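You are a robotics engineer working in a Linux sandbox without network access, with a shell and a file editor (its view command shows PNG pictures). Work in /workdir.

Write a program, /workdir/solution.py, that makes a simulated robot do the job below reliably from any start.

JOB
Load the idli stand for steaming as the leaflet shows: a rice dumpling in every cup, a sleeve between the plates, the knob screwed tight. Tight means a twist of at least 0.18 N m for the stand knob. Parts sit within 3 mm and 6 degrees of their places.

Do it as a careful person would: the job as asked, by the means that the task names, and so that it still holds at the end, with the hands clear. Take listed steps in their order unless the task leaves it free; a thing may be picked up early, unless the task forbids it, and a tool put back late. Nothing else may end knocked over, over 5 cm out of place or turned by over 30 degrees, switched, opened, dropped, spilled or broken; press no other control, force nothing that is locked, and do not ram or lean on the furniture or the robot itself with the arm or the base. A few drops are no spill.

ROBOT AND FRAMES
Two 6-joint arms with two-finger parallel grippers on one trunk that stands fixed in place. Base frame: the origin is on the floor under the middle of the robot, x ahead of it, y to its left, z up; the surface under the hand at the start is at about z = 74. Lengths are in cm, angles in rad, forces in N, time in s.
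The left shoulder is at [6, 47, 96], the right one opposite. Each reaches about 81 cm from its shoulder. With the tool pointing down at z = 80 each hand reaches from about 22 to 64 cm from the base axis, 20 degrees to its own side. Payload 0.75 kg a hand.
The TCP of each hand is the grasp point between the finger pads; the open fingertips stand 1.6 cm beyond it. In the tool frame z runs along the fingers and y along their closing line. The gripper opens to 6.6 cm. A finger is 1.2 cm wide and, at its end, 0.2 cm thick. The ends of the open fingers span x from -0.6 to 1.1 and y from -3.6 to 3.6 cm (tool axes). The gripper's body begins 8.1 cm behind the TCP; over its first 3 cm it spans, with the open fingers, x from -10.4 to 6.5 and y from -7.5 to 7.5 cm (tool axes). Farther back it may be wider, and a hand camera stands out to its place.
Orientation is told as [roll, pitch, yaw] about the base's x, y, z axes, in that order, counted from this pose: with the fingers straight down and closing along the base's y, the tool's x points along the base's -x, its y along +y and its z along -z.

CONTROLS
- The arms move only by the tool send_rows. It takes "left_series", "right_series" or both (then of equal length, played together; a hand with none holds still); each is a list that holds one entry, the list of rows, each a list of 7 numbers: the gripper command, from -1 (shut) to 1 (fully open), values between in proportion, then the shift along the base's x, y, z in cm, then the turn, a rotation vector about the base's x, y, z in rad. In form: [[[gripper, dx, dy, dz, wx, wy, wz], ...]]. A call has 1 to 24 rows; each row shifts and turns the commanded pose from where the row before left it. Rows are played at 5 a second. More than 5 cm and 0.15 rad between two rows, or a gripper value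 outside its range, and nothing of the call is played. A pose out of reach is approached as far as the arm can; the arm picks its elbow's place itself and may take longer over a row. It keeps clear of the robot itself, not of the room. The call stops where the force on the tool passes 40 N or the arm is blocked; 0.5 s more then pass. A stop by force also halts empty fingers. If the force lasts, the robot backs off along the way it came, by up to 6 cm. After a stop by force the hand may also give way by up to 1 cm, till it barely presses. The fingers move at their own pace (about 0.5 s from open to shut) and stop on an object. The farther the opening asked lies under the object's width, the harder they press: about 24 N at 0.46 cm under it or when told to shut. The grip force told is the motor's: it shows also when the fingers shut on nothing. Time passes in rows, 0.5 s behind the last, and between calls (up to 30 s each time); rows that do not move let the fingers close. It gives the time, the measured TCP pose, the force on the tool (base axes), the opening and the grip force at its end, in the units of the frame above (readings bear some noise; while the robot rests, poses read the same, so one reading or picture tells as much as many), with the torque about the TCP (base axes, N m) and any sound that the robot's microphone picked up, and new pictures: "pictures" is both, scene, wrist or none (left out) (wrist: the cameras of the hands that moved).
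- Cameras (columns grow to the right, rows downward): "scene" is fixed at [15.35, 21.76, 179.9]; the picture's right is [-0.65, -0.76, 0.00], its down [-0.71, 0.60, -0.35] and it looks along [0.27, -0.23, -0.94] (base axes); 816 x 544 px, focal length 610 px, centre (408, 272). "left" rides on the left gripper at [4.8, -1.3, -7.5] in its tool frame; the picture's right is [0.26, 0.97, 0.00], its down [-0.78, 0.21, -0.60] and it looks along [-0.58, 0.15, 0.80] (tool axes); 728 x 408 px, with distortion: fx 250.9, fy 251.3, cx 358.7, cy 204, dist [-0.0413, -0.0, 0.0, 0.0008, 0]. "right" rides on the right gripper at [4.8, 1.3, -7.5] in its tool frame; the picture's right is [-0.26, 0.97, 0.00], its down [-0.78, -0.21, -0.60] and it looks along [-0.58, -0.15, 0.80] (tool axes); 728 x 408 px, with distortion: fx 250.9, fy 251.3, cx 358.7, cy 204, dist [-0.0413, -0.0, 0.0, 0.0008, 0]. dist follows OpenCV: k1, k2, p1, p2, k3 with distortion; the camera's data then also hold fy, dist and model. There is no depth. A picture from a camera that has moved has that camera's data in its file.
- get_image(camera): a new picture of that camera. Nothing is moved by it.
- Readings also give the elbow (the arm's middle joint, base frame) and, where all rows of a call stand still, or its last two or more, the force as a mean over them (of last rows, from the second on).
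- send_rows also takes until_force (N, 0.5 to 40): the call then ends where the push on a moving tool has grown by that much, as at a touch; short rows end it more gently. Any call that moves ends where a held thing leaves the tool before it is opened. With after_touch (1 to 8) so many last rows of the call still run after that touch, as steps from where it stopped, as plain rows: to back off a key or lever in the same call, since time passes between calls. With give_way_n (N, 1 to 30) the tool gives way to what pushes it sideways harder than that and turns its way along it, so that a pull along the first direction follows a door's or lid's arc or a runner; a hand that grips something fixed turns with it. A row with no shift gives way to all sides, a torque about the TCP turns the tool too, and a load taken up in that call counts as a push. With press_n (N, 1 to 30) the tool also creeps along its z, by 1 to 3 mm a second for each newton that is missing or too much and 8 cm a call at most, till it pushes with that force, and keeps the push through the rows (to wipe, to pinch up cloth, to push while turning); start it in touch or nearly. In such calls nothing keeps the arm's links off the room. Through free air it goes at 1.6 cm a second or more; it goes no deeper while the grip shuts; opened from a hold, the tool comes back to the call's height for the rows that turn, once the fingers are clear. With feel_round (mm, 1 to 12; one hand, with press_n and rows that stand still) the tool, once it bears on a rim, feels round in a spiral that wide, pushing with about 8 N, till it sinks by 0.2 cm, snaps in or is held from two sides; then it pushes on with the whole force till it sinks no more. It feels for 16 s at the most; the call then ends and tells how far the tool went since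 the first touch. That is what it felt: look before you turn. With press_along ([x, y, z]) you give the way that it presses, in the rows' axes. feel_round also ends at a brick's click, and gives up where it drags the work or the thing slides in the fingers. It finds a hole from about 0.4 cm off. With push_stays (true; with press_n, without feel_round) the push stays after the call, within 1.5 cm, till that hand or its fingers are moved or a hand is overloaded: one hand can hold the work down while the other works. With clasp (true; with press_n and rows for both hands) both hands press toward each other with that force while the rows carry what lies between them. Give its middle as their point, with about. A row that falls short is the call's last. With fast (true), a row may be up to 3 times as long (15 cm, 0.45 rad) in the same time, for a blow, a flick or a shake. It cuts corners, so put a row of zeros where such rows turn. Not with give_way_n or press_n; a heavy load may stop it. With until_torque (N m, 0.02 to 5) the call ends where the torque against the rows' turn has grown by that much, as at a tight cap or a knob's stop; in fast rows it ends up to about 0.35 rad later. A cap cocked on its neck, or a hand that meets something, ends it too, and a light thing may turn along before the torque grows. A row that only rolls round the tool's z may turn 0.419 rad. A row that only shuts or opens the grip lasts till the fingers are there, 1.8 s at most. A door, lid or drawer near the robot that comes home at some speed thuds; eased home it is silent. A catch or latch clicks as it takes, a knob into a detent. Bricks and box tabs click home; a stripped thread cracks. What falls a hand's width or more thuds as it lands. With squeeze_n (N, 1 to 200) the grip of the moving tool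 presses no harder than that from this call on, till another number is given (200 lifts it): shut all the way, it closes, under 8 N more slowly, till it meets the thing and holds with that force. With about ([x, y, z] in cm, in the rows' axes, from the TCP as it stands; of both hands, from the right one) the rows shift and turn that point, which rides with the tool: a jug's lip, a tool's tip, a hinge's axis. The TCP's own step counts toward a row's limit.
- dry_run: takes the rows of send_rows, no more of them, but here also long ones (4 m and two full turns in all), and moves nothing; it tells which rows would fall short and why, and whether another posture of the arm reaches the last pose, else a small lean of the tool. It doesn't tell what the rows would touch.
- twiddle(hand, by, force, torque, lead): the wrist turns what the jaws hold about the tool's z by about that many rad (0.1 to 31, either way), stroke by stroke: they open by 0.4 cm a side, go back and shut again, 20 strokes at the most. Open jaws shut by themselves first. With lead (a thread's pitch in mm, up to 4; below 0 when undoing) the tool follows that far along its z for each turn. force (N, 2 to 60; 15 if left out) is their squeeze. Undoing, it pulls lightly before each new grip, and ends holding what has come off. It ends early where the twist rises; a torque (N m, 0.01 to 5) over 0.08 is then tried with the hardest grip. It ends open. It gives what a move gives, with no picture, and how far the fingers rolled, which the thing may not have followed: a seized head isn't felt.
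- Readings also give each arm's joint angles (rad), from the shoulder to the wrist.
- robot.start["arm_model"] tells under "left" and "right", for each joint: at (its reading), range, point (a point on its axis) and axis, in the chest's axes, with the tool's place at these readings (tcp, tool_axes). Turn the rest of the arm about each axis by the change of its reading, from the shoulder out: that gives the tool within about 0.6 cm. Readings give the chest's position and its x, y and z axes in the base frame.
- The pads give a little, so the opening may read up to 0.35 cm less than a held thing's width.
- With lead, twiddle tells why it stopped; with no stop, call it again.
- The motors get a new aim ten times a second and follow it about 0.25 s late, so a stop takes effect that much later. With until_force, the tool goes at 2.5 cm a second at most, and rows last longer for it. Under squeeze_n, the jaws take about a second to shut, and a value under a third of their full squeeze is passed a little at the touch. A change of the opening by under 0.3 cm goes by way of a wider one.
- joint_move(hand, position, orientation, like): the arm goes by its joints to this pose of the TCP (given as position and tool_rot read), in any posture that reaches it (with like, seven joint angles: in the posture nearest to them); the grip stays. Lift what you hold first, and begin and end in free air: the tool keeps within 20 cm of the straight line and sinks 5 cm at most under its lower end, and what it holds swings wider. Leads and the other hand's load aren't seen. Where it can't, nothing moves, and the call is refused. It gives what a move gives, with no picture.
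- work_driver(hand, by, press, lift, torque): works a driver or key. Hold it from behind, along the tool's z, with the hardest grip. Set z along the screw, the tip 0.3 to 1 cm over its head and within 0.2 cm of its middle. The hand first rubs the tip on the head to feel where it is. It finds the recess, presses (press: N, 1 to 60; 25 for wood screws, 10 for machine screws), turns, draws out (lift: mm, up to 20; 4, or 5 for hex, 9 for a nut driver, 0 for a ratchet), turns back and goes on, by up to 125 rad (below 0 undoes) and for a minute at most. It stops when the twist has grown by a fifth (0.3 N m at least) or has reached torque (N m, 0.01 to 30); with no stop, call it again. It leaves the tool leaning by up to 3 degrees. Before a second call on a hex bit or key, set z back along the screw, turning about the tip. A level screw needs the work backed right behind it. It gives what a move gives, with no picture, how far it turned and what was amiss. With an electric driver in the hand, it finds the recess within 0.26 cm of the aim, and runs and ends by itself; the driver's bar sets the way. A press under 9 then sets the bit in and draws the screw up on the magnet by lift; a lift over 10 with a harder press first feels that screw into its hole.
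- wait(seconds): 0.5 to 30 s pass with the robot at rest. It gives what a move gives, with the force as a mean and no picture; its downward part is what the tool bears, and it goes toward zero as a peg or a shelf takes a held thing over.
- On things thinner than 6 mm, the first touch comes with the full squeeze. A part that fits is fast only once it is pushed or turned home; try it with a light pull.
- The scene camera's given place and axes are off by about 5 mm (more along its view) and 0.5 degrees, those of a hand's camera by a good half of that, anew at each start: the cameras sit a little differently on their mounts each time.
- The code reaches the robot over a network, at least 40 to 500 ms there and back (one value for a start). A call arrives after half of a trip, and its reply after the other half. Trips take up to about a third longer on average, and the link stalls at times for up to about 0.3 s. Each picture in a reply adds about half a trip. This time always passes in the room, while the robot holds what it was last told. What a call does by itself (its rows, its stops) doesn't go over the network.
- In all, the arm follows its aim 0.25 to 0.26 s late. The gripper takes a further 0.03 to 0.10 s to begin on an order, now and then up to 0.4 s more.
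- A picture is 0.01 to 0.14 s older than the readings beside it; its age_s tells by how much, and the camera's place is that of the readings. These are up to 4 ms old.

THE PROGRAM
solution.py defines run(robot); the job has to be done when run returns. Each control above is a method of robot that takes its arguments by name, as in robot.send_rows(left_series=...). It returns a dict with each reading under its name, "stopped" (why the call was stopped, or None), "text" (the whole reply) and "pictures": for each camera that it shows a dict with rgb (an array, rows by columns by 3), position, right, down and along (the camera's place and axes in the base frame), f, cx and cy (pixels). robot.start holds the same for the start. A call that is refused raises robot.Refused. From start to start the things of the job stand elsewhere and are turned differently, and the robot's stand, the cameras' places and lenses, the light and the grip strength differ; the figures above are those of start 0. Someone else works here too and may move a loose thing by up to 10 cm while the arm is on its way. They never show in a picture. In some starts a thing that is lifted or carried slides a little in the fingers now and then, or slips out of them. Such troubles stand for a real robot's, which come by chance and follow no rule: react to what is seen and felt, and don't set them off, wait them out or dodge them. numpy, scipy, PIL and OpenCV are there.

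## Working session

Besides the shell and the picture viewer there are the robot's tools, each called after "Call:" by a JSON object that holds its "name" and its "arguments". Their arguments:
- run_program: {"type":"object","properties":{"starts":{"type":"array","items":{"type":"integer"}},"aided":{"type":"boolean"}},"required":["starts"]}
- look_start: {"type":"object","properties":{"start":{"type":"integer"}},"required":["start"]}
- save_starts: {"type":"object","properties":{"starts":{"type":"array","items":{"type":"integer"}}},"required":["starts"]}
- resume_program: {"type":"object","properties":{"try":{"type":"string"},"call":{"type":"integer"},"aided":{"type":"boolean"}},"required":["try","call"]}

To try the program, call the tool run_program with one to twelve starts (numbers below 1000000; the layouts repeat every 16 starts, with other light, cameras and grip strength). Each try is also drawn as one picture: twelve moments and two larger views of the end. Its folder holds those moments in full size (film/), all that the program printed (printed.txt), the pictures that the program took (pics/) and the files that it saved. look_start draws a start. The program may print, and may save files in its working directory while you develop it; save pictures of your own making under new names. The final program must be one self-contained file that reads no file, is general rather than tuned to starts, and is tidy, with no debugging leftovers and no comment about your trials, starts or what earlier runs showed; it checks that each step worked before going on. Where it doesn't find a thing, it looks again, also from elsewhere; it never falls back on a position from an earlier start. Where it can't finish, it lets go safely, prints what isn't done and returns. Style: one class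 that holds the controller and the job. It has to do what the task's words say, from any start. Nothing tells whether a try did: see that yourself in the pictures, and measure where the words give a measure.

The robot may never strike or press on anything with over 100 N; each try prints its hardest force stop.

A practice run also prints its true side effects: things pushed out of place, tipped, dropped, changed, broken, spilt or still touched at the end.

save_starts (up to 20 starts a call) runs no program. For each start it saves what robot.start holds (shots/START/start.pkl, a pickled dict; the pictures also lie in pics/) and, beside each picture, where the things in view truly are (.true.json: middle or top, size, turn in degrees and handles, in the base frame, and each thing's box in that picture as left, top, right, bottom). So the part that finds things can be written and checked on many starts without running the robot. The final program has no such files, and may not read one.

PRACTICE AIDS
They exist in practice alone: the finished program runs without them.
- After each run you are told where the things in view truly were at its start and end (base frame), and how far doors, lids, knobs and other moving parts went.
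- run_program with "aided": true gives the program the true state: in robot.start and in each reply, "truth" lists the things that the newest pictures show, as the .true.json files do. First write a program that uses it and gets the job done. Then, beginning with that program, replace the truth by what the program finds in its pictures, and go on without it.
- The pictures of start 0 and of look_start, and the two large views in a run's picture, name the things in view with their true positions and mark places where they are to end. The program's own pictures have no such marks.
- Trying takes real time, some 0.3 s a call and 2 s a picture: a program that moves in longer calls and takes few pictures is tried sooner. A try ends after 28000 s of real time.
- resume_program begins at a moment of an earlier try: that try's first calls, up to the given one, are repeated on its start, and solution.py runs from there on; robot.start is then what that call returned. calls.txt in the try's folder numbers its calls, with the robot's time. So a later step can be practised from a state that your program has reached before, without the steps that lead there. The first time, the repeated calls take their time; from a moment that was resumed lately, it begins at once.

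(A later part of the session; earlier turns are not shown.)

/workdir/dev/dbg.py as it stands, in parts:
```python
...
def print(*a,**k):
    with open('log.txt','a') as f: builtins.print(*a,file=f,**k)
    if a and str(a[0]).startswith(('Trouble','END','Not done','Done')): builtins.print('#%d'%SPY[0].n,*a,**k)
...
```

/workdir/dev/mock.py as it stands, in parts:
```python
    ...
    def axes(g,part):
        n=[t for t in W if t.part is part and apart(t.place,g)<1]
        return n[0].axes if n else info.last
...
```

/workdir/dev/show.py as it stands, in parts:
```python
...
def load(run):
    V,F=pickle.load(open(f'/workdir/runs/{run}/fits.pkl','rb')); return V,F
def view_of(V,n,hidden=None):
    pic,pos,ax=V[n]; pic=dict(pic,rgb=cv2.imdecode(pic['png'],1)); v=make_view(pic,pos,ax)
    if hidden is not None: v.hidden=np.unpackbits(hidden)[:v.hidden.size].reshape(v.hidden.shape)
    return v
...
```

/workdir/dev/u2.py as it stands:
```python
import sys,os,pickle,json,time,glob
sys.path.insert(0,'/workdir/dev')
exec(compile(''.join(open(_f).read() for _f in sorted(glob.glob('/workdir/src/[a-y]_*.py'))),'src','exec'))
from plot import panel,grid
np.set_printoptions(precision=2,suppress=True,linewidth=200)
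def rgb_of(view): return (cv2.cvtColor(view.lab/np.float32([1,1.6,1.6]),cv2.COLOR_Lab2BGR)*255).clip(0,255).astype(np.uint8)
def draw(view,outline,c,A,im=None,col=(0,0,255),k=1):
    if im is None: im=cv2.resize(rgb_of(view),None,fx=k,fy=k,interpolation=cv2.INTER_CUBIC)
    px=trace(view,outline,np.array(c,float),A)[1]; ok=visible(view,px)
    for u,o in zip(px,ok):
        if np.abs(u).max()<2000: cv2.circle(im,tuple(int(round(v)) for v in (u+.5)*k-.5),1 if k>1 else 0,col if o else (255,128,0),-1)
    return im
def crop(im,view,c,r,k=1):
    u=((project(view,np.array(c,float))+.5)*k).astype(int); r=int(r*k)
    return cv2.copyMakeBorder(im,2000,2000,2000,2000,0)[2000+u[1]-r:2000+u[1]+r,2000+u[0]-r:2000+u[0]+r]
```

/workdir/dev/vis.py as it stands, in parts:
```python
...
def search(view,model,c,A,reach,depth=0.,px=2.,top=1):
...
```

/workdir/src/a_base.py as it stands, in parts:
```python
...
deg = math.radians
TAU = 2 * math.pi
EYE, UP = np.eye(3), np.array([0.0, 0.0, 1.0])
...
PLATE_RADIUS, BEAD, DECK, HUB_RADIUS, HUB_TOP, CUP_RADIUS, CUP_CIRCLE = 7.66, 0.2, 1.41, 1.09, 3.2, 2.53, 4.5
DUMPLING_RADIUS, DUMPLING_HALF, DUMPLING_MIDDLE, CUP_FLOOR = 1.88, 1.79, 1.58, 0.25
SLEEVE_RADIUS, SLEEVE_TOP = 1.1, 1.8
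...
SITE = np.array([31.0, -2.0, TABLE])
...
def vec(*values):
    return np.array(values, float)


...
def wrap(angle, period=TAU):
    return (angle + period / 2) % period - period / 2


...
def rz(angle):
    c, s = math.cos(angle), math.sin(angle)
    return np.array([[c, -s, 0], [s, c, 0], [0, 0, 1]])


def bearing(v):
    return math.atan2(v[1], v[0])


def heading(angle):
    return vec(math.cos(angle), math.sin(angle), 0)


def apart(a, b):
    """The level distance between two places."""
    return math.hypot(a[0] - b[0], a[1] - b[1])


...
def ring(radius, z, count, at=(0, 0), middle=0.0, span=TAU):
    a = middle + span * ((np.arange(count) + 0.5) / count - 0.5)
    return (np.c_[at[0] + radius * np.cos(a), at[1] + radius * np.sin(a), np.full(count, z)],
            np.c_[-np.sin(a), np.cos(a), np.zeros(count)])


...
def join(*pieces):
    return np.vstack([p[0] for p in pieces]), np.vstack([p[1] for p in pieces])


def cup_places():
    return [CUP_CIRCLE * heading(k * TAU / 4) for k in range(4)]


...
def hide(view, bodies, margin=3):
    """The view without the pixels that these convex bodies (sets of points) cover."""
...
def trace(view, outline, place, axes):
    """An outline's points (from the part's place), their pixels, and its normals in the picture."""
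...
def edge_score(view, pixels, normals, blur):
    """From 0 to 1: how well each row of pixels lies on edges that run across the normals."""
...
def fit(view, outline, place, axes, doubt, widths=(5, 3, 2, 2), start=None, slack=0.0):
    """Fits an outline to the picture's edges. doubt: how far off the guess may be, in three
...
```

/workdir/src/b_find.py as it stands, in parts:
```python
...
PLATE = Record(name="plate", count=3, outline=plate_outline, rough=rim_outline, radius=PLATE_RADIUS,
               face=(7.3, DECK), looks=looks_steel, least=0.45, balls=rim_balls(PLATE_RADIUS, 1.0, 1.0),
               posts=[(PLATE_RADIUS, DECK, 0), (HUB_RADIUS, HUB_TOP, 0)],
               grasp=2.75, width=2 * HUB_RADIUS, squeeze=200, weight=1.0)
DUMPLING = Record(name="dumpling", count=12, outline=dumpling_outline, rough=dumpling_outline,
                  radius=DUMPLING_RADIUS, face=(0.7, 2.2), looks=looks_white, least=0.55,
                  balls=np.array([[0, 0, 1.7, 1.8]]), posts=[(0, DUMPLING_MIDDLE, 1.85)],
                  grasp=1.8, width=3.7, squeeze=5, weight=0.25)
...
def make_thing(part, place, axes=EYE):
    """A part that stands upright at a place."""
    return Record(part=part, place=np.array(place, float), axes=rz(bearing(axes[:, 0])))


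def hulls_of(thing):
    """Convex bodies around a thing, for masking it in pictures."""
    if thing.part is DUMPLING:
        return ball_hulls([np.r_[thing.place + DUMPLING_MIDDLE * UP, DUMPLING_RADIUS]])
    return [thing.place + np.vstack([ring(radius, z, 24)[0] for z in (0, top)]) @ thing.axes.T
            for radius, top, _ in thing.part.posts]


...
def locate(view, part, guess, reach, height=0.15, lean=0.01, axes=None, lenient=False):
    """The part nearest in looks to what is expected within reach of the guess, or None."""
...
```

View /workdir/dev/a.png

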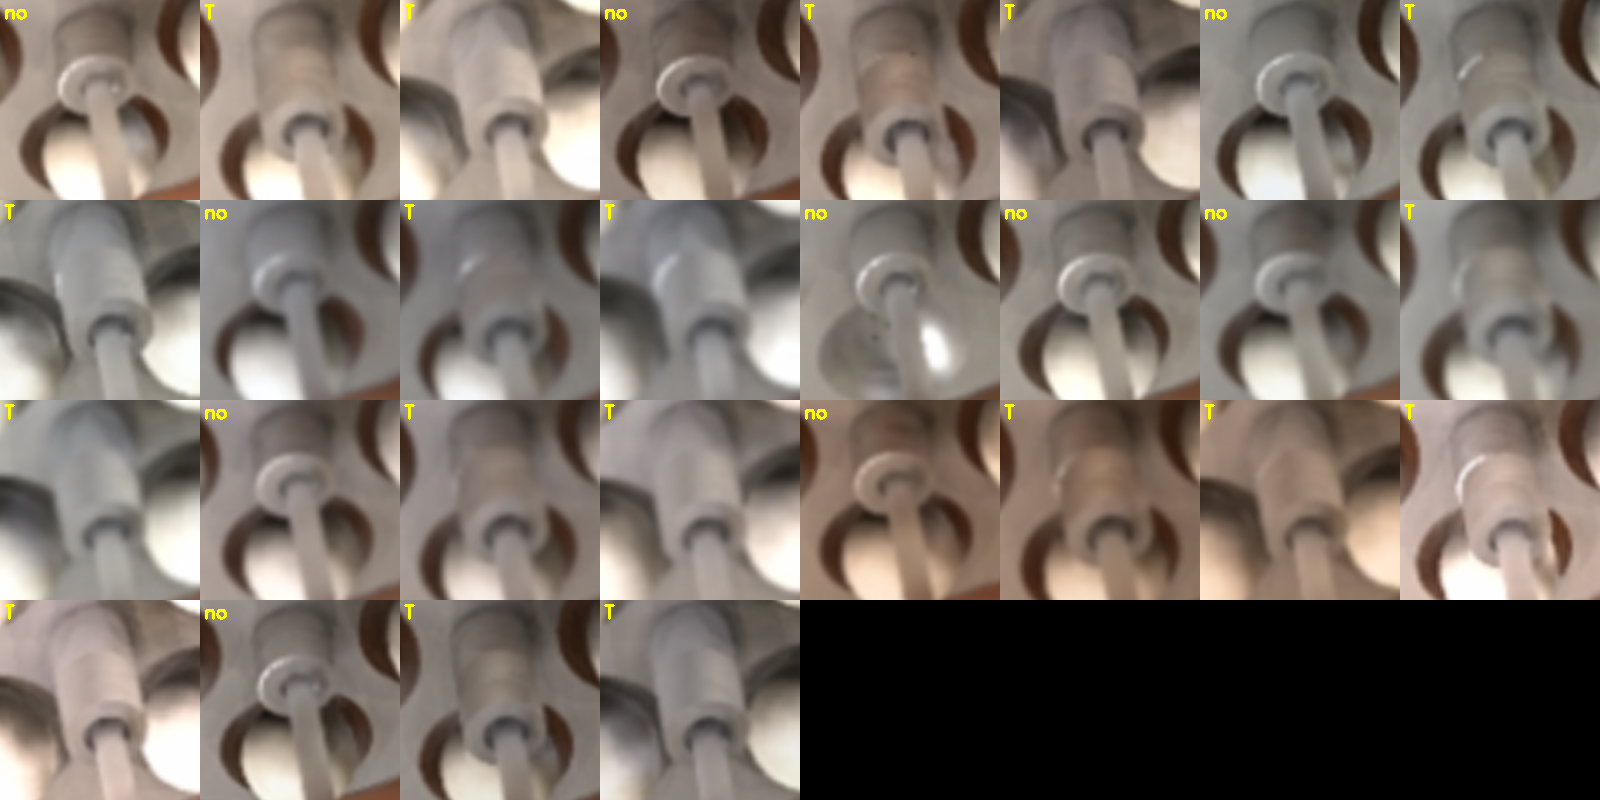

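```bash
cd /workdir && cat > dev/sl2.py <<'E'
import sys; sys.path.insert(0,'/workdir/dev')
from show import *
res={}
for run in sorted(glob.glob('runs/021_*')):
    V,F=load(run[5:])
    for n,name,guess,f,hid,extra in F:
        if name!='sleeve' or apart(guess,SITE)>4 or guess[2]>86: continue
        v=view_of(V,n,hid); true=bool(f) and 'start2' not in run
        for bore in (.48,.55,.62):
            ol=lambda eye:join(ring(1.07,0,30),ring(bore,0,20,middle=bearing(eye),span=3.4))
            q=[fit(v,ol,guess+z*UP,EYE,[.08,.08,.08,0,0,0],(2,2)).quality for z in (0,SLEEVE_TOP)]
            res.setdefault((bore,true),[]).append(q[1]-q[0])
for k,v in sorted(res.items()): print(k,len(v),np.sort(v)[[0,1,2,len(v)//2,-3,-2,-1]])
E
python3 dev/sl2.py
cat > dev/du.py <<'E'
# vision offsets of dumplings in their cups against the truth
import sys,re; sys.path.insert(0,'/workdir/dev')
from show import *
E1=[];E2=[];Y=[]
for run in sorted(glob.glob('runs/021_*')):
    V,F=load(run[5:]); Ts=[]; n=0; 
    for l in open(run+'/log.txt'):
        m=re.search(r'#(\d+)',l)
        if m: n=int(m[1])
        if l.startswith('== ') and 'knob' in l: break
        if l.startswith('T ['): Ts.append((n,eval(l[2:])))
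    plate=None
    for n,name,guess,f,hid,extra in F:
        if apart(guess,SITE)>8 or not Ts or n>Ts[-1][0]: continue
        if name=='plate' and f and guess[2]<86.5: plate=(n,f)
        if name!='dumpling' or not f or extra[0][0]!=.5: continue
        T=next(t for m,t in Ts if m>=n); P=[t for t in T if t[0]=='plate']
        if not P: continue
        P=max(P,key=lambda t:t[3]); v=view_of(V,n,hid); pf=plate[1]
        if plate[0]!=n:
            g=locate(hide(v,hulls_of(make_thing(DUMPLING,f[0]))),PLATE,pf[0],.5,.5,.01,pf[1],lenient=True)
            if not g: continue
            pf=(g.place,g.axes)
        cup=min((pf[0]+pf[1]@c+CUP_FLOOR*UP for c in cup_places()),key=lambda c:apart(c,guess))
        d=fit(v,dumpling_outline,cup,EYE,[.5,.5,.02,0,0,0],start=np.r_[f[0][:2],cup[2]])
        D=[t for t in T if t[0]=='dumpl' and abs(t[3]-P[3]-.3)<.6 and apart(t[1:3],guess)<1.5]
        if not D: continue
        tc=min((vec(*P[1:3])+4.5*heading(deg(P[4]-45+90*k))[:2] for k in range(4)),key=lambda c:apart(c,guess))
        e=(d.place-cup)[:2]-(vec(*D[0][1:3])-tc); b=bearing(cup-v.position)
        (E1 if plate[0]==n else E2).append(np.r_[(rz(-b)[:2,:2]@e),vec(*D[0][1:3])-tc,(d.place-cup)[:2]])
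for E in (E1,E2):
    E=np.array(E); print(len(E),'err along/across mean',E[:,:2].mean(0),'sd',E[:,:2].std(0),'true mean',E[:,2:4].mean(0),'sd',E[:,2:4].std(0),'seen sd',E[:,4:].std(0),'max',np.abs(E[:,:2]).max(0))
E
python3 dev/du.py
```

```text
(0.48, False) 61 [-0.55 -0.55 -0.53 -0.4  -0.14 -0.12 -0.11]
(0.48, True) 18 [0.06 0.07 0.11 0.22 0.34 0.36 0.4 ]
(0.55, False) 61 [-0.62 -0.6  -0.54 -0.41 -0.23 -0.23 -0.21]
(0.55, True) 18 [0.19 0.29 0.29 0.39 0.44 0.53 0.56]
(0.62, False) 61 [-0.52 -0.49 -0.47 -0.34 -0.12 -0.12 -0.11]
(0.62, True) 18 [0.25 0.28 0.34 0.44 0.53 0.55 0.57]
183 err along/across mean [ 0.04 -0.04] sd [0.06 0.05] true mean [0.01 0.05] sd [0.1 0.1] seen sd [0.08 0.09] max [0.19 0.18]
68 err along/across mean [0.01 0.  ] sd [0.05 0.05] true mean [0.02 0.05] sd [0.1  0.09] seen sd [0.1  0.09] max [0.12 0.12]
```

```bash
cd /workdir && cat > dev/lo.py <<'E'
import sys,re; sys.path.insert(0,'/workdir/dev')
from show import *
def plate_turn(view,place,turns):
    traces=[trace(view,lambda eye:join(*[ring(CUP_RADIUS,DECK,40,cup) for cup in cup_places()]),place,rz(y)) for y in turns]
    return np.array([edge_score(view,t[1][None],t[2],1.0)[0] for t in traces])
for run in sorted(glob.glob('runs/021_*')):
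    V,F=load(run[5:]); Ts=[]; n=0; o=[]
    for l in open(run+'/log.txt'):
        m=re.search(r'#(\d+)',l)
        if m: n=int(m[1])
        if l.startswith('T ['): Ts.append((n,eval(l[2:])))
    done=set()
    for n,name,guess,f,hid,extra in F:
        if name!='plate' or not f or apart(guess,SITE)>4 or not 79<guess[2]<86.5 or extra[0][0]!=2 or extra[0][1]!=.5 or n in done: continue
        done.add(n); T=next((t for m,t in Ts if m>=n),[]); P=[t for t in T if t[0]=='plate' and abs(t[3]-guess[2]+5-1.6)<1]
        if not P: continue
        v=hide(view_of(V,n,hid),[f[0]+np.vstack([ring(7.66,z,24)[0] for z in (1,DECK)]),f[0]+np.vstack([ring(6.5,z,24)[0] for z in (0,DECK)])],1)
        ys=np.radians(np.arange(90.)); sc=plate_turn(v,f[0]-5*UP,ys); y=ys[np.argmax(sc)]
        g=fit(v,plate_outline,f[0]-5*UP,rz(y),[.15,.15,.1,.005,.005,.05],(3,2,2))
        far=np.abs(wrap(ys-y,TAU/4))>deg(5)
        o.append('%+.0f/%+.1f(%.2f %.2f q%.2f s%.2f)'%(wrap(math.degrees(y)-P[0][4]+45,90),wrap(math.degrees(bearing(g.axes[:,0]))-P[0][4]+45,90),sc.max(),sc[far].max(),g.quality,g.seen))
    print(run[9:],*o)
E
python3 dev/lo.py
```

```text
start10 +2/+2.0(0.10 0.06 q0.31 s0.15) +28/+28.5(0.02 0.02 q0.14 s0.06) -16/-16.0(0.02 0.01 q0.10 s0.03) +0/+0.3(0.25 0.16 q0.50 s0.20) +2/+1.5(0.04 0.03 q0.14 s0.05) -43/-42.8(0.04 0.03 q0.17 s0.06) +2/+1.1(0.05 0.04 q0.18 s0.06)
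start11 +1/+1.5(0.10 0.05 q0.33 s0.14) +40/+39.5(0.03 0.03 q0.18 s0.09) +35/+34.7(0.03 0.03 q0.15 s0.08) -14/-12.8(0.03 0.01 q0.13 s0.04) -2/-0.1(0.27 0.17 q0.57 s0.22) -0/+0.1(0.08 0.06 q0.18 s0.09) +1/+0.4(0.10 0.08 q0.22 s0.09) +0/+0.0(0.07 0.06 q0.18 s0.08) +2/+0.8(0.08 0.05 q0.23 s0.07)
start12 +2/+2.3(0.06 0.04 q0.27 s0.11) +38/+37.7(0.02 0.02 q0.16 s0.06) -12/-12.0(0.02 0.02 q0.16 s0.06) -33/-33.0(0.01 0.01 q0.08 s0.03) -13/-13.0(0.01 0.01 q0.10 s0.03) -14/-14.0(0.01 0.01 q0.06 s0.02) +4/+1.3(0.13 0.07 q0.26 s0.11) +4/+2.5(0.06 0.05 q0.15 s0.08) +4/+3.5(0.04 0.03 q0.14 s0.05) +10/+9.8(0.07 0.07 q0.30 s0.13) +27/+27.2(0.02 0.02 q0.18 s0.07) +26/+25.7(0.02 0.02 q0.08 s0.06) -19/-17.4(0.04 0.02 q0.18 s0.06)
start13 -2/+0.5(0.05 0.04 q0.28 s0.09) +33/+33.6(0.03 0.03 q0.16 s0.07) +40/+39.9(0.02 0.02 q0.13 s0.06) -17/-16.3(0.03 0.01 q0.11 s0.03) -2/-0.6(0.24 0.17 q0.44 s0.18) +3/+2.3(0.07 0.06 q0.25 s0.09) +2/+1.6(0.05 0.04 q0.15 s0.06)
start2
start3 +2/+1.8(0.12 0.05 q0.39 s0.17) +31/+31.9(0.04 0.03 q0.18 s0.09) +37/+36.9(0.03 0.02 q0.13 s0.06) +1/+0.9(0.27 0.18 q0.52 s0.22) +1/+0.6(0.15 0.12 q0.34 s0.14) +1/+1.0(0.08 0.05 q0.25 s0.09)
start5 +31/+31.3(0.05 0.04 q0.26 s0.14) +37/+37.3(0.03 0.03 q0.14 s0.06) -19/-18.0(0.03 0.01 q0.10 s0.03) -1/-0.3(0.18 0.13 q0.38 s0.16) +0/-0.4(0.07 0.06 q0.15 s0.08) +2/+0.7(0.06 0.05 q0.15 s0.07) +41/+42.0(0.04 0.03 q0.18 s0.06) -2/-1.5(0.04 0.04 q0.15 s0.06)
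start6 +3/+2.2(0.06 0.05 q0.27 s0.11) -45/-44.5(0.03 0.03 q0.17 s0.06) -13/-12.9(0.03 0.02 q0.11 s0.04) -19/-19.0(0.02 0.01 q0.07 s0.03) +1/+0.3(0.19 0.12 q0.37 s0.16) +4/+3.9(0.06 0.05 q0.11 s0.07) +2/+2.0(0.05 0.03 q0.13 s0.05) +39/+39.0(0.02 0.02 q0.07 s0.02) +3/+0.7(0.08 0.07 q0.24 s0.08) -14/-13.9(0.01 0.01 q0.12 s0.06)
start7 +0/+1.3(0.05 0.04 q0.30 s0.10) +20/+20.0(0.01 0.01 q0.13 s0.04) -17/-16.8(0.02 0.00 q0.07 s0.03) -0/-0.4(0.17 0.12 q0.36 s0.14) +3/+2.7(0.05 0.04 q0.13 s0.06) +4/+2.5(0.04 0.04 q0.21 s0.06) +44/+44.4(0.04 0.03 q0.16 s0.06) +2/+2.1(0.03 0.02 q0.14 s0.05) +2/+2.1(0.03 0.02 q0.18 s0.06) +3/+2.9(0.04 0.02 q0.23 s0.07) +1/+1.8(0.03 0.02 q0.17 s0.05) +4/+3.6(0.02 0.02 q0.14 s0.05) +1/+1.7(0.03 0.02 q0.18 s0.06)
start8 +1/+2.2(0.05 0.04 q0.30 s0.10) +40/+40.0(0.03 0.02 q0.15 s0.06) -16/-16.0(0.02 0.01 q0.06 s0.02) +0/+0.1(0.18 0.13 q0.37 s0.16) +4/+3.3(0.07 0.06 q0.10 s0.07) -1/-1.7(0.08 0.05 q0.20 s0.08) -21/-20.8(0.01 0.01 q0.13 s0.06)
```

```bash
cd /workdir && python3 - <<'E'
import re,glob,numpy as np
rows=[]
for run in sorted(glob.glob('runs/021_*')):
    step=None; d=None; sl=[]
    for l in open(run+'/log.txt'):
        if l.startswith('=='): step=l.split()[-1]; sl=[]
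        if step!='add_sleeve': continue
        m=re.match(r"\s+#(\d+) (plate|sleeve|rod) \[([^\]]*)\] \('d', (\[[^\]]*\]), 'q (\S+) seen ([^']+)', (\[[^\]]*\])",l)
        if m and m[2]=='plate' and len(sl)%2==0: d=(eval(m[4]),m[3].split()[2],m[6])
        if m and m[2]=='plate': d=(eval(m[4]),m[3].split()[2],m[6])
        if m and m[2]=='sleeve' and float(m[3].split()[2])>90: sl.append(eval(m[4])); lean=eval(m[7])[:2]
        m=re.match(r'\s+PUSH #(\d+) sleeve 0.6:\[([^\]]*)\]\[array\(\[([^\]]*)\]\)\] -1.0:\[([^\]]*)\]\[array\(\[([^\]]*)\]',l)
        if m:
            res=np.array(m[2].split(),float); off=np.array(eval(m[3])); e=off-res[:2]
            print(run[9:],m[1],'err',e.round(2),'plate d',d,'inhand',np.sum(sl,0).round(2),lean,'after',m[4],'|',m[5]); rows.append((e[1],d[0][1],np.sum(sl,0)[1]))
r=np.array(rows); print('as is',r[:,0].mean(),r[:,0].std(),'without plate look',(r[:,0]-r[:,1]).mean(),(r[:,0]-r[:,1]).std(),'w/o both',(r[:,0]-r[:,1]+r[:,2]).mean(),(r[:,0]-r[:,1]+r[:,2]).std())
E
```

```text
start10 213 err [-0.14 -0.16] plate d ([0.05, -0.06, -0.15], '75.8', '0.38') inhand [ 0.09  0.2  -0.18] [-2.4, -0.8] after 0.09 0.07 0.33 | -0.1, -0.1
start10 334 err [-0.17  0.02] plate d ([0.05, -0.09, -0.16], '80.8', '0.50') inhand [ 0.06 -0.04 -0.01] [-0.0, 0.6] after  0.08 -0.03  0.18 | -0.1, -0.1
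start11 183 err [-0.04 -0.31] plate d ([0.03, -0.07, -0.02], '75.8', '0.40') inhand [ 0.    0.09 -0.08] [-1.1, 2.8] after -0.    0.13  0.16 |  0. , -0.1
start11 327 err [ 0.12 -0.25] plate d ([0.03, -0.09, -0.02], '80.8', '0.47') inhand [ 0.    0.06 -0.06] [-0.5, 0.3] after -0.05  0.1   0.24 |  0. , -0.2
start12 233 err [ 0.09 -0.27] plate d ([0.11, -0.12, -0.19], '75.8', '0.38') inhand [ 0.    0.1  -0.14] [-0.0, 0.8] after -0.02  0.15  0.11 |  0. , -0.1
start12 390 err [ 0.09 -0.21] plate d ([0.12, -0.18, -0.16], '80.8', '0.47') inhand [-0.01  0.   -0.17] [0.1, 0.6] after 0.02 0.1  0.16 |  0.1, -0.1
start13 225 err [-0.09 -0.26] plate d ([-0.15, -0.1, -0.1], '75.8', '0.40') inhand [ 0.   -0.02  0.  ] [-0.9, 0.4] after 0.06 0.17 0.22 |  0. , -0.1
start13 372 err [ 0.01 -0.22] plate d ([-0.09, -0.03, -0.1], '80.8', '0.46') inhand [ 0.03 -0.18  0.05] [-0.7, -0.1] after 0.01 0.15 0.7  |  0. , -0.1
start13 385 err [-0.06 -0.12] plate d ([0.03, -0.02, -0.1], '80.8', '0.42') inhand [ 0.05 -0.19  0.05] [-0.3, 0.1] after -0.01  0.1   0.24 | 0., 0.
start3 188 err [-0.06 -0.34] plate d ([-0.05, -0.19, -0.1], '75.8', '0.39') inhand [ 0.03  0.17 -0.44] [0.2, 0.2] after -0.01  0.2   0.52 | -0.1, -0.2
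start3 313 err [-0.04 -0.19] plate d ([0.04, -0.18, -0.14], '80.8', '0.39') inhand [ 0.   -0.05  0.01] [-0.2, -0.2] after -0.    0.06  0.18 |  0. , -0.1
start5 172 err [ 0.02 -0.08] plate d ([-0.05, -0.17, -0.05], '75.8', '0.34') inhand [-0.03 -0.03  0.02] [-0.1, -0.1] after -0.06 -0.02 -0.12 | -0.1, -0.1
start5 293 err [-0.09 -0.13] plate d ([-0.01, -0.19, -0.11], '80.8', '0.38') inhand [-0.02  0.05 -0.1 ] [-0.5, 0.6] after -0.01  0.04  0.13 | -0.1, -0.1
start6 199 err [-0.07 -0.21] plate d ([-0.1, -0.22, -0.1], '75.8', '0.30') inhand [ 0.07  0.11 -0.18] [-0.5, -0.3] after  0.06  0.09 -0.   |  0. , -0.1
start6 334 err [-0.09 -0.27] plate d ([-0.07, -0.2, -0.1], '80.8', '0.42') inhand [ 0.04 -0.07 -0.09] [-0.4, 0.5] after 0.05 0.05 0.26 | -0.1, -0.2
start7 211 err [ 0.03 -0.07] plate d ([-0.13, 0.05, 0.04], '75.8', '0.38') inhand [ 0.04 -0.09  0.02] [0.2, -0.3] after -0.12  0.08 -0.03 | -0.1,  0. 
start7 329 err [-0.04 -0.23] plate d ([-0.1, -0.06, 0.01], '80.8', '0.48') inhand [ 0.06 -0.05 -0.1 ] [-1.2, 2.2] after 0.04 0.12 0.44 |  0. , -0.2
start8 191 err [-0.01  0.07] plate d ([-0.06, -0.03, 0.14], '75.8', '0.38') inhand [ 0.02 -0.05  0.01] [-0.6, 1.5] after  0.03 -0.07  0.13 | 0., 0.
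start8 305 err [-0.01 -0.23] plate d ([-0.04, 0.01, 0.12], '80.8', '0.47') inhand [ 0.03  0.12 -0.16] [-0.2, 0.6] after  0.02 -0.01  0.26 |  0. , -0.1
as is -0.18210526315789477 0.10501022242812569 without plate look -0.08 0.10978447785979294 w/o both -0.07315789473684213 0.13871791261325409
```

```bash
cd /workdir && wc -l src/*.py && cat src/a_base.py
```

```text
  361 src/a_base.py
  133 src/b_find.py
  219 src/c_arm.py
  216 src/d_ctl.py
  520 src/e_job.py
 1449 total
"""Loads the idli stand as its leaflet shows: three plates, each filled with four dumplings,
the middle one staggered, a sleeve between each two, and the knob screwed tight on top.

Lengths are in cm and angles in rad. A part's place is the middle of its foot.
"""
import itertools
import math
from types import SimpleNamespace as Record

import cv2
import numpy as np
from scipy.ndimage import gaussian_filter1d, map_coordinates
from scipy.optimize import least_squares

deg = math.radians
TAU = 2 * math.pi
EYE, UP = np.eye(3), np.array([0.0, 0.0, 1.0])
DOWN, MIRROR = np.diag([-1.0, 1.0, -1.0]), np.diag([1.0, -1.0, 1.0])

# The table and the parts.
TABLE, BOARD = 74.0, 74.9
BASE_RADIUS, COLLAR_TOP, ROD_RADIUS, ROD_TOP = 6.2, 1.8, 0.4, 16.3
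PLATE_RADIUS, BEAD, DECK, HUB_RADIUS, HUB_TOP, CUP_RADIUS, CUP_CIRCLE = 7.66, 0.2, 1.41, 1.09, 3.2, 2.53, 4.5
DUMPLING_RADIUS, DUMPLING_HALF, DUMPLING_MIDDLE, CUP_FLOOR = 1.88, 1.79, 1.58, 0.25
SLEEVE_RADIUS, SLEEVE_TOP = 1.1, 1.8
KNOB_RADIUS, KNOB_STEM, KNOB_NECK, KNOB_TOP = 1.55, 1.0, 1.75, 3.0
THREAD, THREAD_RADIUS, PITCH, TIGHT = 1.3, 0.35, 0.125, 0.28

# The arms: link lengths, joint friction as a dead band, and sag under their own weight.
UPPER_ARM, FOREARM, HAND, ELBOW_BEND = math.hypot(30, 6), 30.0, 20.0, math.atan2(6, 30)
DEAD_BAND = np.array([2.3, 19.0, 8.5, 2.3, 3.3, 3.5]) * 1e-3
SAG = np.array([[0, 14, 0, 0, 0, 0], [0, 14, 6, 0, 0, 0], [0, 7, -4, 10, 15, 0]]).T * 1e-3
YIELD = np.array([0, 0.5, 0.5, 1.0, 1.0, 0]) * 1e-4
OPEN, HOVER, DROP, STROKE = 6.6, 4.5, 0.9, 2.7

# The stand is loaded where both arms reach it well.
SITE = np.array([31.0, -2.0, TABLE])

# The table and the robot's platform, as wide posts (x, y, radius, top, rounding).
FURNITURE = [(0, 0, 200, TABLE, 0), (-1e4, 0, 1e4 + 19.5, 82.5, 0)]


# ---------------------------------------------------------------- geometry

def vec(*values):
    return np.array(values, float)


def norm(v):
    return float(np.linalg.norm(v))


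def wrap(angle, period=TAU):
    return (angle + period / 2) % period - period / 2


def rot(vector):
    return cv2.Rodrigues(np.array(vector, float))[0]


def rotvec(R):
    axis = vec(R[2, 1] - R[1, 2], R[0, 2] - R[2, 0], R[1, 0] - R[0, 1]) / 2
    sine = norm(axis)
    return axis if sine < 1e-9 else axis * math.atan2(sine, (np.trace(R) - 1) / 2) / sine


def ry(angle):
    c, s = math.cos(angle), math.sin(angle)
    return np.array([[c, 0, s], [0, 1, 0], [-s, 0, c]])


def rz(angle):
    c, s = math.cos(angle), math.sin(angle)
    return np.array([[c, -s, 0], [s, c, 0], [0, 0, 1]])


def bearing(v):
    return math.atan2(v[1], v[0])


def heading(angle):
    return vec(math.cos(angle), math.sin(angle), 0)


def apart(a, b):
    """The level distance between two places."""
    return math.hypot(a[0] - b[0], a[1] - b[1])


def attitude(yaw, tilt):
    """Tool axes with the fingers raised by tilt from straight down, toward the bearing yaw."""
    return rz(yaw) @ ry(-tilt) @ DOWN


# ---------------------------------------------------------------- kinematics

def links(q):
    """The frames of turret, upper arm, forearm and tool of a right arm."""
    turret = rz(q[0])
    fore = turret @ ry(q[1] + q[2])
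    return turret, turret @ ry(q[1] + ELBOW_BEND), fore, fore @ rz(q[3]) @ ry(q[4]) @ rz(q[5])


def forward(arm, q):
    _, upper, fore, tool = links(q)
    p = UPPER_ARM * upper[:, 2] + FOREARM * fore[:, 2] + HAND * tool[:, 2]
    return arm.shoulder + arm.side @ p, arm.side @ tool @ arm.side


def inverse(arm, p, R):
    """The joint angles for a tool pose, elbow up; None where it is out of reach."""
    R = arm.side @ R @ arm.side
    wrist = arm.side @ (p - arm.shoulder) - HAND * R[:, 2]
    cosine = (wrist @ wrist - UPPER_ARM ** 2 - FOREARM ** 2) / (2 * UPPER_ARM * FOREARM)
    if abs(cosine) > 1:
        return None
    elbow = math.acos(cosine)
    lift = (math.atan2(math.hypot(wrist[0], wrist[1]), wrist[2])
            - math.atan2(FOREARM * math.sin(elbow), UPPER_ARM + FOREARM * cosine))
    W = (rz(bearing(wrist)) @ ry(lift + elbow)).T @ R
    return vec(bearing(wrist), lift - ELBOW_BEND, elbow + ELBOW_BEND, math.atan2(W[1, 2], W[0, 2]),
               math.acos(np.clip(W[2, 2], -1, 1)), math.atan2(W[2, 1], -W[2, 0]))


def levers(q):
    """For each joint, the torque arm of a unit weight at the end of each unit link."""
    turret, upper, fore, tool = links(q)
    axes = np.array([UP, turret[:, 1], turret[:, 1], fore[:, 2], fore @ rz(q[3])[:, 1], tool[:, 2]])
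    table = np.zeros((6, 3))
    for column, (link, joints) in enumerate(((upper[:, 2], 2), (fore[:, 2], 3), (tool[:, 2], 6))):
        table[:joints, column] = axes[:joints, 0] * link[1] - axes[:joints, 1] * link[0]
    return table


# ---------------------------------------------------------------- outlines of the parts
# An outline takes the camera's place in the part's frame; it gives edge points and tangents.

def ring(radius, z, count, at=(0, 0), middle=0.0, span=TAU):
    a = middle + span * ((np.arange(count) + 0.5) / count - 0.5)
    return (np.c_[at[0] + radius * np.cos(a), at[1] + radius * np.sin(a), np.full(count, z)],
            np.c_[-np.sin(a), np.cos(a), np.zeros(count)])


def spread(radius, eye):
    """Half the angle over which an upright cylinder's side is seen."""
    return math.acos(min(1.0, radius / max(math.hypot(eye[0], eye[1]), 1e-6)))


def flanks(radius, low, high, count, eye):
    z = np.linspace(low, high, count)[:, None] * UP
    return (np.vstack([radius * heading(bearing(eye) + s * spread(radius, eye)) + z for s in (1, -1)]),
            np.tile(UP, (2 * count, 1)))


def cylinder(radius, low, high, eye, whole_face=False):
    """A cylinder's silhouette, with all of the edge of the end that faces the camera if asked."""
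    near = 2 * spread(radius, eye)
    pieces = [flanks(radius, low + 0.2, high - 0.2, int(3.5 * (high - low)) * (near > 0), eye)]
    for z, facing in ((low, eye[2] < low), (high, eye[2] > high)):
        middle, span = (bearing(-eye), TAU - near * (not whole_face)) if facing else (bearing(eye), near)
        pieces.append(ring(radius, z, int(4.7 * radius * span), middle=middle, span=span))
    return join(*pieces)


def clear_of(outline, radius, low, high, eye):
    """The part of an outline whose lines of sight miss a cylinder."""
    sights = outline[0] - eye
    sights /= np.linalg.norm(sights, axis=1, keepdims=True)
    line = outline[0] + np.linspace(-4, 4, 60)[:, None, None] * sights
    inside = (np.hypot(line[..., 0], line[..., 1]) < radius) & (line[..., 2] > low) & (line[..., 2] < high)
    return tuple(array[~inside.any(0)] for array in outline)


def join(*pieces):
    return np.vstack([p[0] for p in pieces]), np.vstack([p[1] for p in pieces])


def cup_places():
    return [CUP_CIRCLE * heading(k * TAU / 4) for k in range(4)]


def rim_outline(eye):
    """The outer edge of a plate's rolled rim."""
    points, tangents = ring(PLATE_RADIUS - BEAD, DECK - 0.04, 96)
    out = np.cross(tangents, points - eye)
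    out *= np.sign((out * points)[:, :2].sum(1, keepdims=True)) / np.linalg.norm(out, axis=1, keepdims=True)
    return points + BEAD * out, tangents


def plate_outline(eye):
    inner_rim = [ring(PLATE_RADIUS - BEAD + 0.02, DECK, 64)] if norm(eye) < 16 else []
    return join(rim_outline(eye), *inner_rim, ring(HUB_RADIUS - 0.04, HUB_TOP, 24),
                *[ring(CUP_RADIUS, DECK, 28, cup) for cup in cup_places()])


def dumpling_outline(eye):
    size = vec(DUMPLING_RADIUS, DUMPLING_RADIUS, DUMPLING_HALF)
    e = (eye - DUMPLING_MIDDLE * UP) / size
    far = max(norm(e), 1.01)
    e = e / norm(e)
    u = np.cross(e, vec(0.31, 0.53, 0.11))
    u /= norm(u)
    v = np.cross(e, u)
    t = np.arange(40)[:, None] * TAU / 40
    edge = e / far + math.sqrt(1 - far ** -2) * (u * np.cos(t) + v * np.sin(t))
    return edge * size + DUMPLING_MIDDLE * UP, (v * np.cos(t) - u * np.sin(t)) * size


def sleeve_outline(eye):
    return cylinder(SLEEVE_RADIUS, 0, SLEEVE_TOP, eye, whole_face=True)


def knob_outline(eye):
    head, stem = (KNOB_RADIUS, KNOB_NECK, KNOB_TOP, eye), (KNOB_STEM, 0, KNOB_NECK, eye)
    return join(clear_of(cylinder(*head), *stem), clear_of(cylinder(*stem), *head))


def stand_outline(eye):
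    return join(ring(BASE_RADIUS, 0.4, 72), flanks(ROD_RADIUS, COLLAR_TOP + 0.5, ROD_TOP - 0.3, 20, eye))


def finger_outline(eye):
    """The inner, end and outer edges of both open fingers, in the tool's frame."""
    corners = np.array([(-1.785, 0.45, -3.0), (-0.145, 0, 1.505), (0.85, 0.03, 1.595), (1.425, 1.535, -1.5)])
    fingers = [(corners + [0, OPEN / 2, 0]) * [1, s, 1] for s in (1, -1)]
    return join(*[(np.linspace(a, b, count + 2)[1:-1], np.tile((b - a) / norm(b - a), (count, 1)))
                  for finger in fingers for a, b, count in zip(finger, finger[1:], (14, 6, 12))])


# ---------------------------------------------------------------- pictures

def camera_axes(picture):
    u, _, vt = np.linalg.svd(np.array([picture["right"], picture["down"], picture["along"]], float))
    return u @ vt


def make_view(picture, position, axes):
    """A picture with its camera (axes as rows), prepared for finding edges."""
    lab = cv2.cvtColor(picture["rgb"].astype(np.float32) / 255, cv2.COLOR_RGB2Lab)
    return Record(position=position, axes=axes, tensors={},
                  focal=vec(picture["f"], picture.get("fy", picture["f"])),
                  centre=vec(picture["cx"], picture["cy"]) - 0.5,
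                  lens=np.array(picture.get("dist", np.zeros(5)), float),
                  lab=cv2.GaussianBlur(lab * np.float32([1, 1.6, 1.6]), (0, 0), 0.6),
                  hidden=np.zeros(lab.shape[:2], np.uint8))


def project(view, points):
    local = (points - view.position) @ view.axes.T
    x = local[..., :2] / np.maximum(local[..., 2:], 1e-3)
    r2, k = np.minimum((x * x).sum(-1, keepdims=True), 5.0), view.lens
    bent = x * (1 + r2 * (k[0] + r2 * (k[1] + r2 * k[4])))
    bent += 2 * x * (x[..., :1] * k[3] + x[..., 1:] * k[2]) + r2 * k[[3, 2]]
    return bent * view.focal + view.centre


def hide(view, bodies, margin=3):
    """The view without the pixels that these convex bodies (sets of points) cover."""
    hidden = view.hidden.copy()
    for body in bodies:
        body = body[(body - view.position) @ view.axes[2] > 0.5]
        if len(body) > 2:
            hull = cv2.convexHull(project(view, body).clip(-3000, 3000).round().astype(np.int32))
            cv2.fillConvexPoly(hidden, hull, 1)
            cv2.polylines(hidden, [hull], True, 1, 2 * margin)
    return Record(**{**vars(view), "hidden": hidden})


def visible(view, pixels):
    rows, columns = view.hidden.shape
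    u = np.clip(pixels[..., 0], 0, columns - 1).astype(int)
    v = np.clip(pixels[..., 1], 0, rows - 1).astype(int)
    return (u > 1) & (u < columns - 2) & (v > 1) & (v < rows - 2) & (view.hidden[v, u] == 0)


def sample(image, pixels):
    pixels = pixels.astype(np.float32)
    return cv2.remap(image, pixels[..., 0], pixels[..., 1], cv2.INTER_LINEAR, borderMode=cv2.BORDER_REPLICATE)


def trace(view, outline, place, axes):
    """An outline's points (from the part's place), their pixels, and its normals in the picture."""
    points, tangents = outline(axes.T @ (view.position - place))
    points = points @ axes.T
    pixels = project(view, place + points)
    along = project(view, place + points + 0.01 * tangents @ axes.T) - pixels
    along /= np.linalg.norm(along, axis=1, keepdims=True) + 1e-12
    return points, pixels, along[:, ::-1] * [1, -1]


def edge_score(view, pixels, normals, blur):
    """From 0 to 1: how well each row of pixels lies on edges that run across the normals."""
    if blur not in view.tensors:
        smooth = cv2.GaussianBlur(view.lab, (0, 0), blur)
        gx, gy = (cv2.Sobel(smooth, -1, dx, 1 - dx, scale=blur / 8) for dx in (1, 0))
        view.tensors[blur] = np.dstack([(gx * gx).sum(2), (gx * gy).sum(2), (gy * gy).sum(2)])
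    t, (nx, ny) = sample(view.tensors[blur], pixels), normals.T
    across = np.maximum(nx * nx * t[..., 0] + 2 * nx * ny * t[..., 1] + ny * ny * t[..., 2], 0)
    along = np.maximum(t[..., 0] + t[..., 2] - across, 0)
    strength, seen = np.maximum(np.sqrt(across) - 1.5 * np.sqrt(along), 0), visible(view, pixels)
    return (seen * strength / (strength + 1.5)).sum(-1) / np.maximum(seen.sum(-1), 0.6 * len(normals))


def scan(view, outline, place, axes, reach, height=0.0):
    """Scores a grid of places around a guess; gives the places, their scores and the grid's step."""
    points, _, normals = trace(view, outline, place, axes)
    scale = view.focal[0] / norm(place - view.position)
    step = max(2 / scale, reach / 16)
    level, upright = (np.arange(-round(r / step), round(r / step) + 1) * step for r in (reach, height))
    places = place + np.stack(np.meshgrid(level, level, upright), -1).reshape(-1, 3)
    blur, skip = round(np.clip(1.4 * step * scale, 2, 8)) / 2, max(1, len(points) // 90)
    return places, edge_score(view, project(view, places[:, None] + points[::skip]), normals[::skip], blur), step


def peaks(places, scores, spacing, count):
    found = []
    while len(found) < count and scores.max() > 0:
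        best = int(np.argmax(scores))
        found.append(places[best])
        scores = np.where(np.linalg.norm(places - places[best], axis=1) < spacing, 0, scores)
    return found


def nearest_edges(view, pixels, normals, width):
    """Each pixel's offset along its normal to the best edge within width, and that edge's weight."""
    steps = np.arange(-width - 1, width + 1.01, 0.5)
    line, along = pixels[:, None] + steps[:, None] * normals[:, None], normals[:, None, ::-1] * [-1, 1]
    profile = sum(sample(view.lab, line + k * along) for k in (-1, 0, 1)) / 3
    slope, steps = np.linalg.norm(profile[:, 2:] - profile[:, :-2], axis=2), steps[2:-2]
    is_peak = (slope[:, 1:-1] >= slope[:, :-2]) & (slope[:, 1:-1] >= slope[:, 2:])
    best = np.argmax(np.sqrt(slope[:, 1:-1]) * is_peak * np.exp(-0.5 * (steps / width) ** 2), 1)
    row = np.arange(len(best))
    a, b, c = (slope[row, best + k] for k in range(3))
    offset = steps[best] + 0.25 * np.clip((a - c) / np.minimum(a - 2 * b + c, -1e-6), -1, 1)
    return offset, visible(view, pixels) * is_peak[row, best] * b * b / (b * b + 4)


def fit(view, outline, place, axes, doubt, widths=(5, 3, 2, 2), start=None, slack=0.0):
    """Fits an outline to the picture's edges. doubt: how far off the guess may be, in three
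    shifts and three turns. slack: how far the true edges may stray from the outline.
    The result's quality is the share of the visible outline that lies on edges."""
    slack *= view.focal[0] / norm(place - view.position)
    doubt = np.maximum(np.array(doubt, float), 1e-6)
    change = np.zeros(6) if start is None else np.r_[start - place, 0, 0, 0]
    for width in widths:
        at = place + change[:3]
        points, pixels, normals = trace(view, outline, at, rot(change[3:]) @ axes)
        offset, weight = nearest_edges(view, pixels, normals, width + slack)
        motions = list(EYE) + [np.cross(axis, points) for axis in EYE]
        J = np.stack([((project(view, at + points + 1e-3 * m) - pixels) * normals).sum(1)
                      for m in motions], 1) * 1e3 * doubt
        step = np.zeros(6)
        for _ in range(5):
            w = weight / (1 + ((offset - J @ step) / (0.3 * width + slack)) ** 2) ** 2
            H = J.T @ (J * w[:, None]) + np.eye(6)
            step = np.linalg.solve(H, J.T @ (w * offset) - change / doubt)
        change = change + step * doubt
    seen = visible(view, pixels)
    return Record(place=place + change[:3], axes=rot(change[3:]) @ axes, seen=seen.mean(),
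                  quality=(weight * (np.abs(offset - J @ step) < 0.9 + slack)).sum() / max(seen.sum(), 0.3 * len(seen)),
                  cov=np.linalg.inv(H) * np.outer(doubt, doubt))
```

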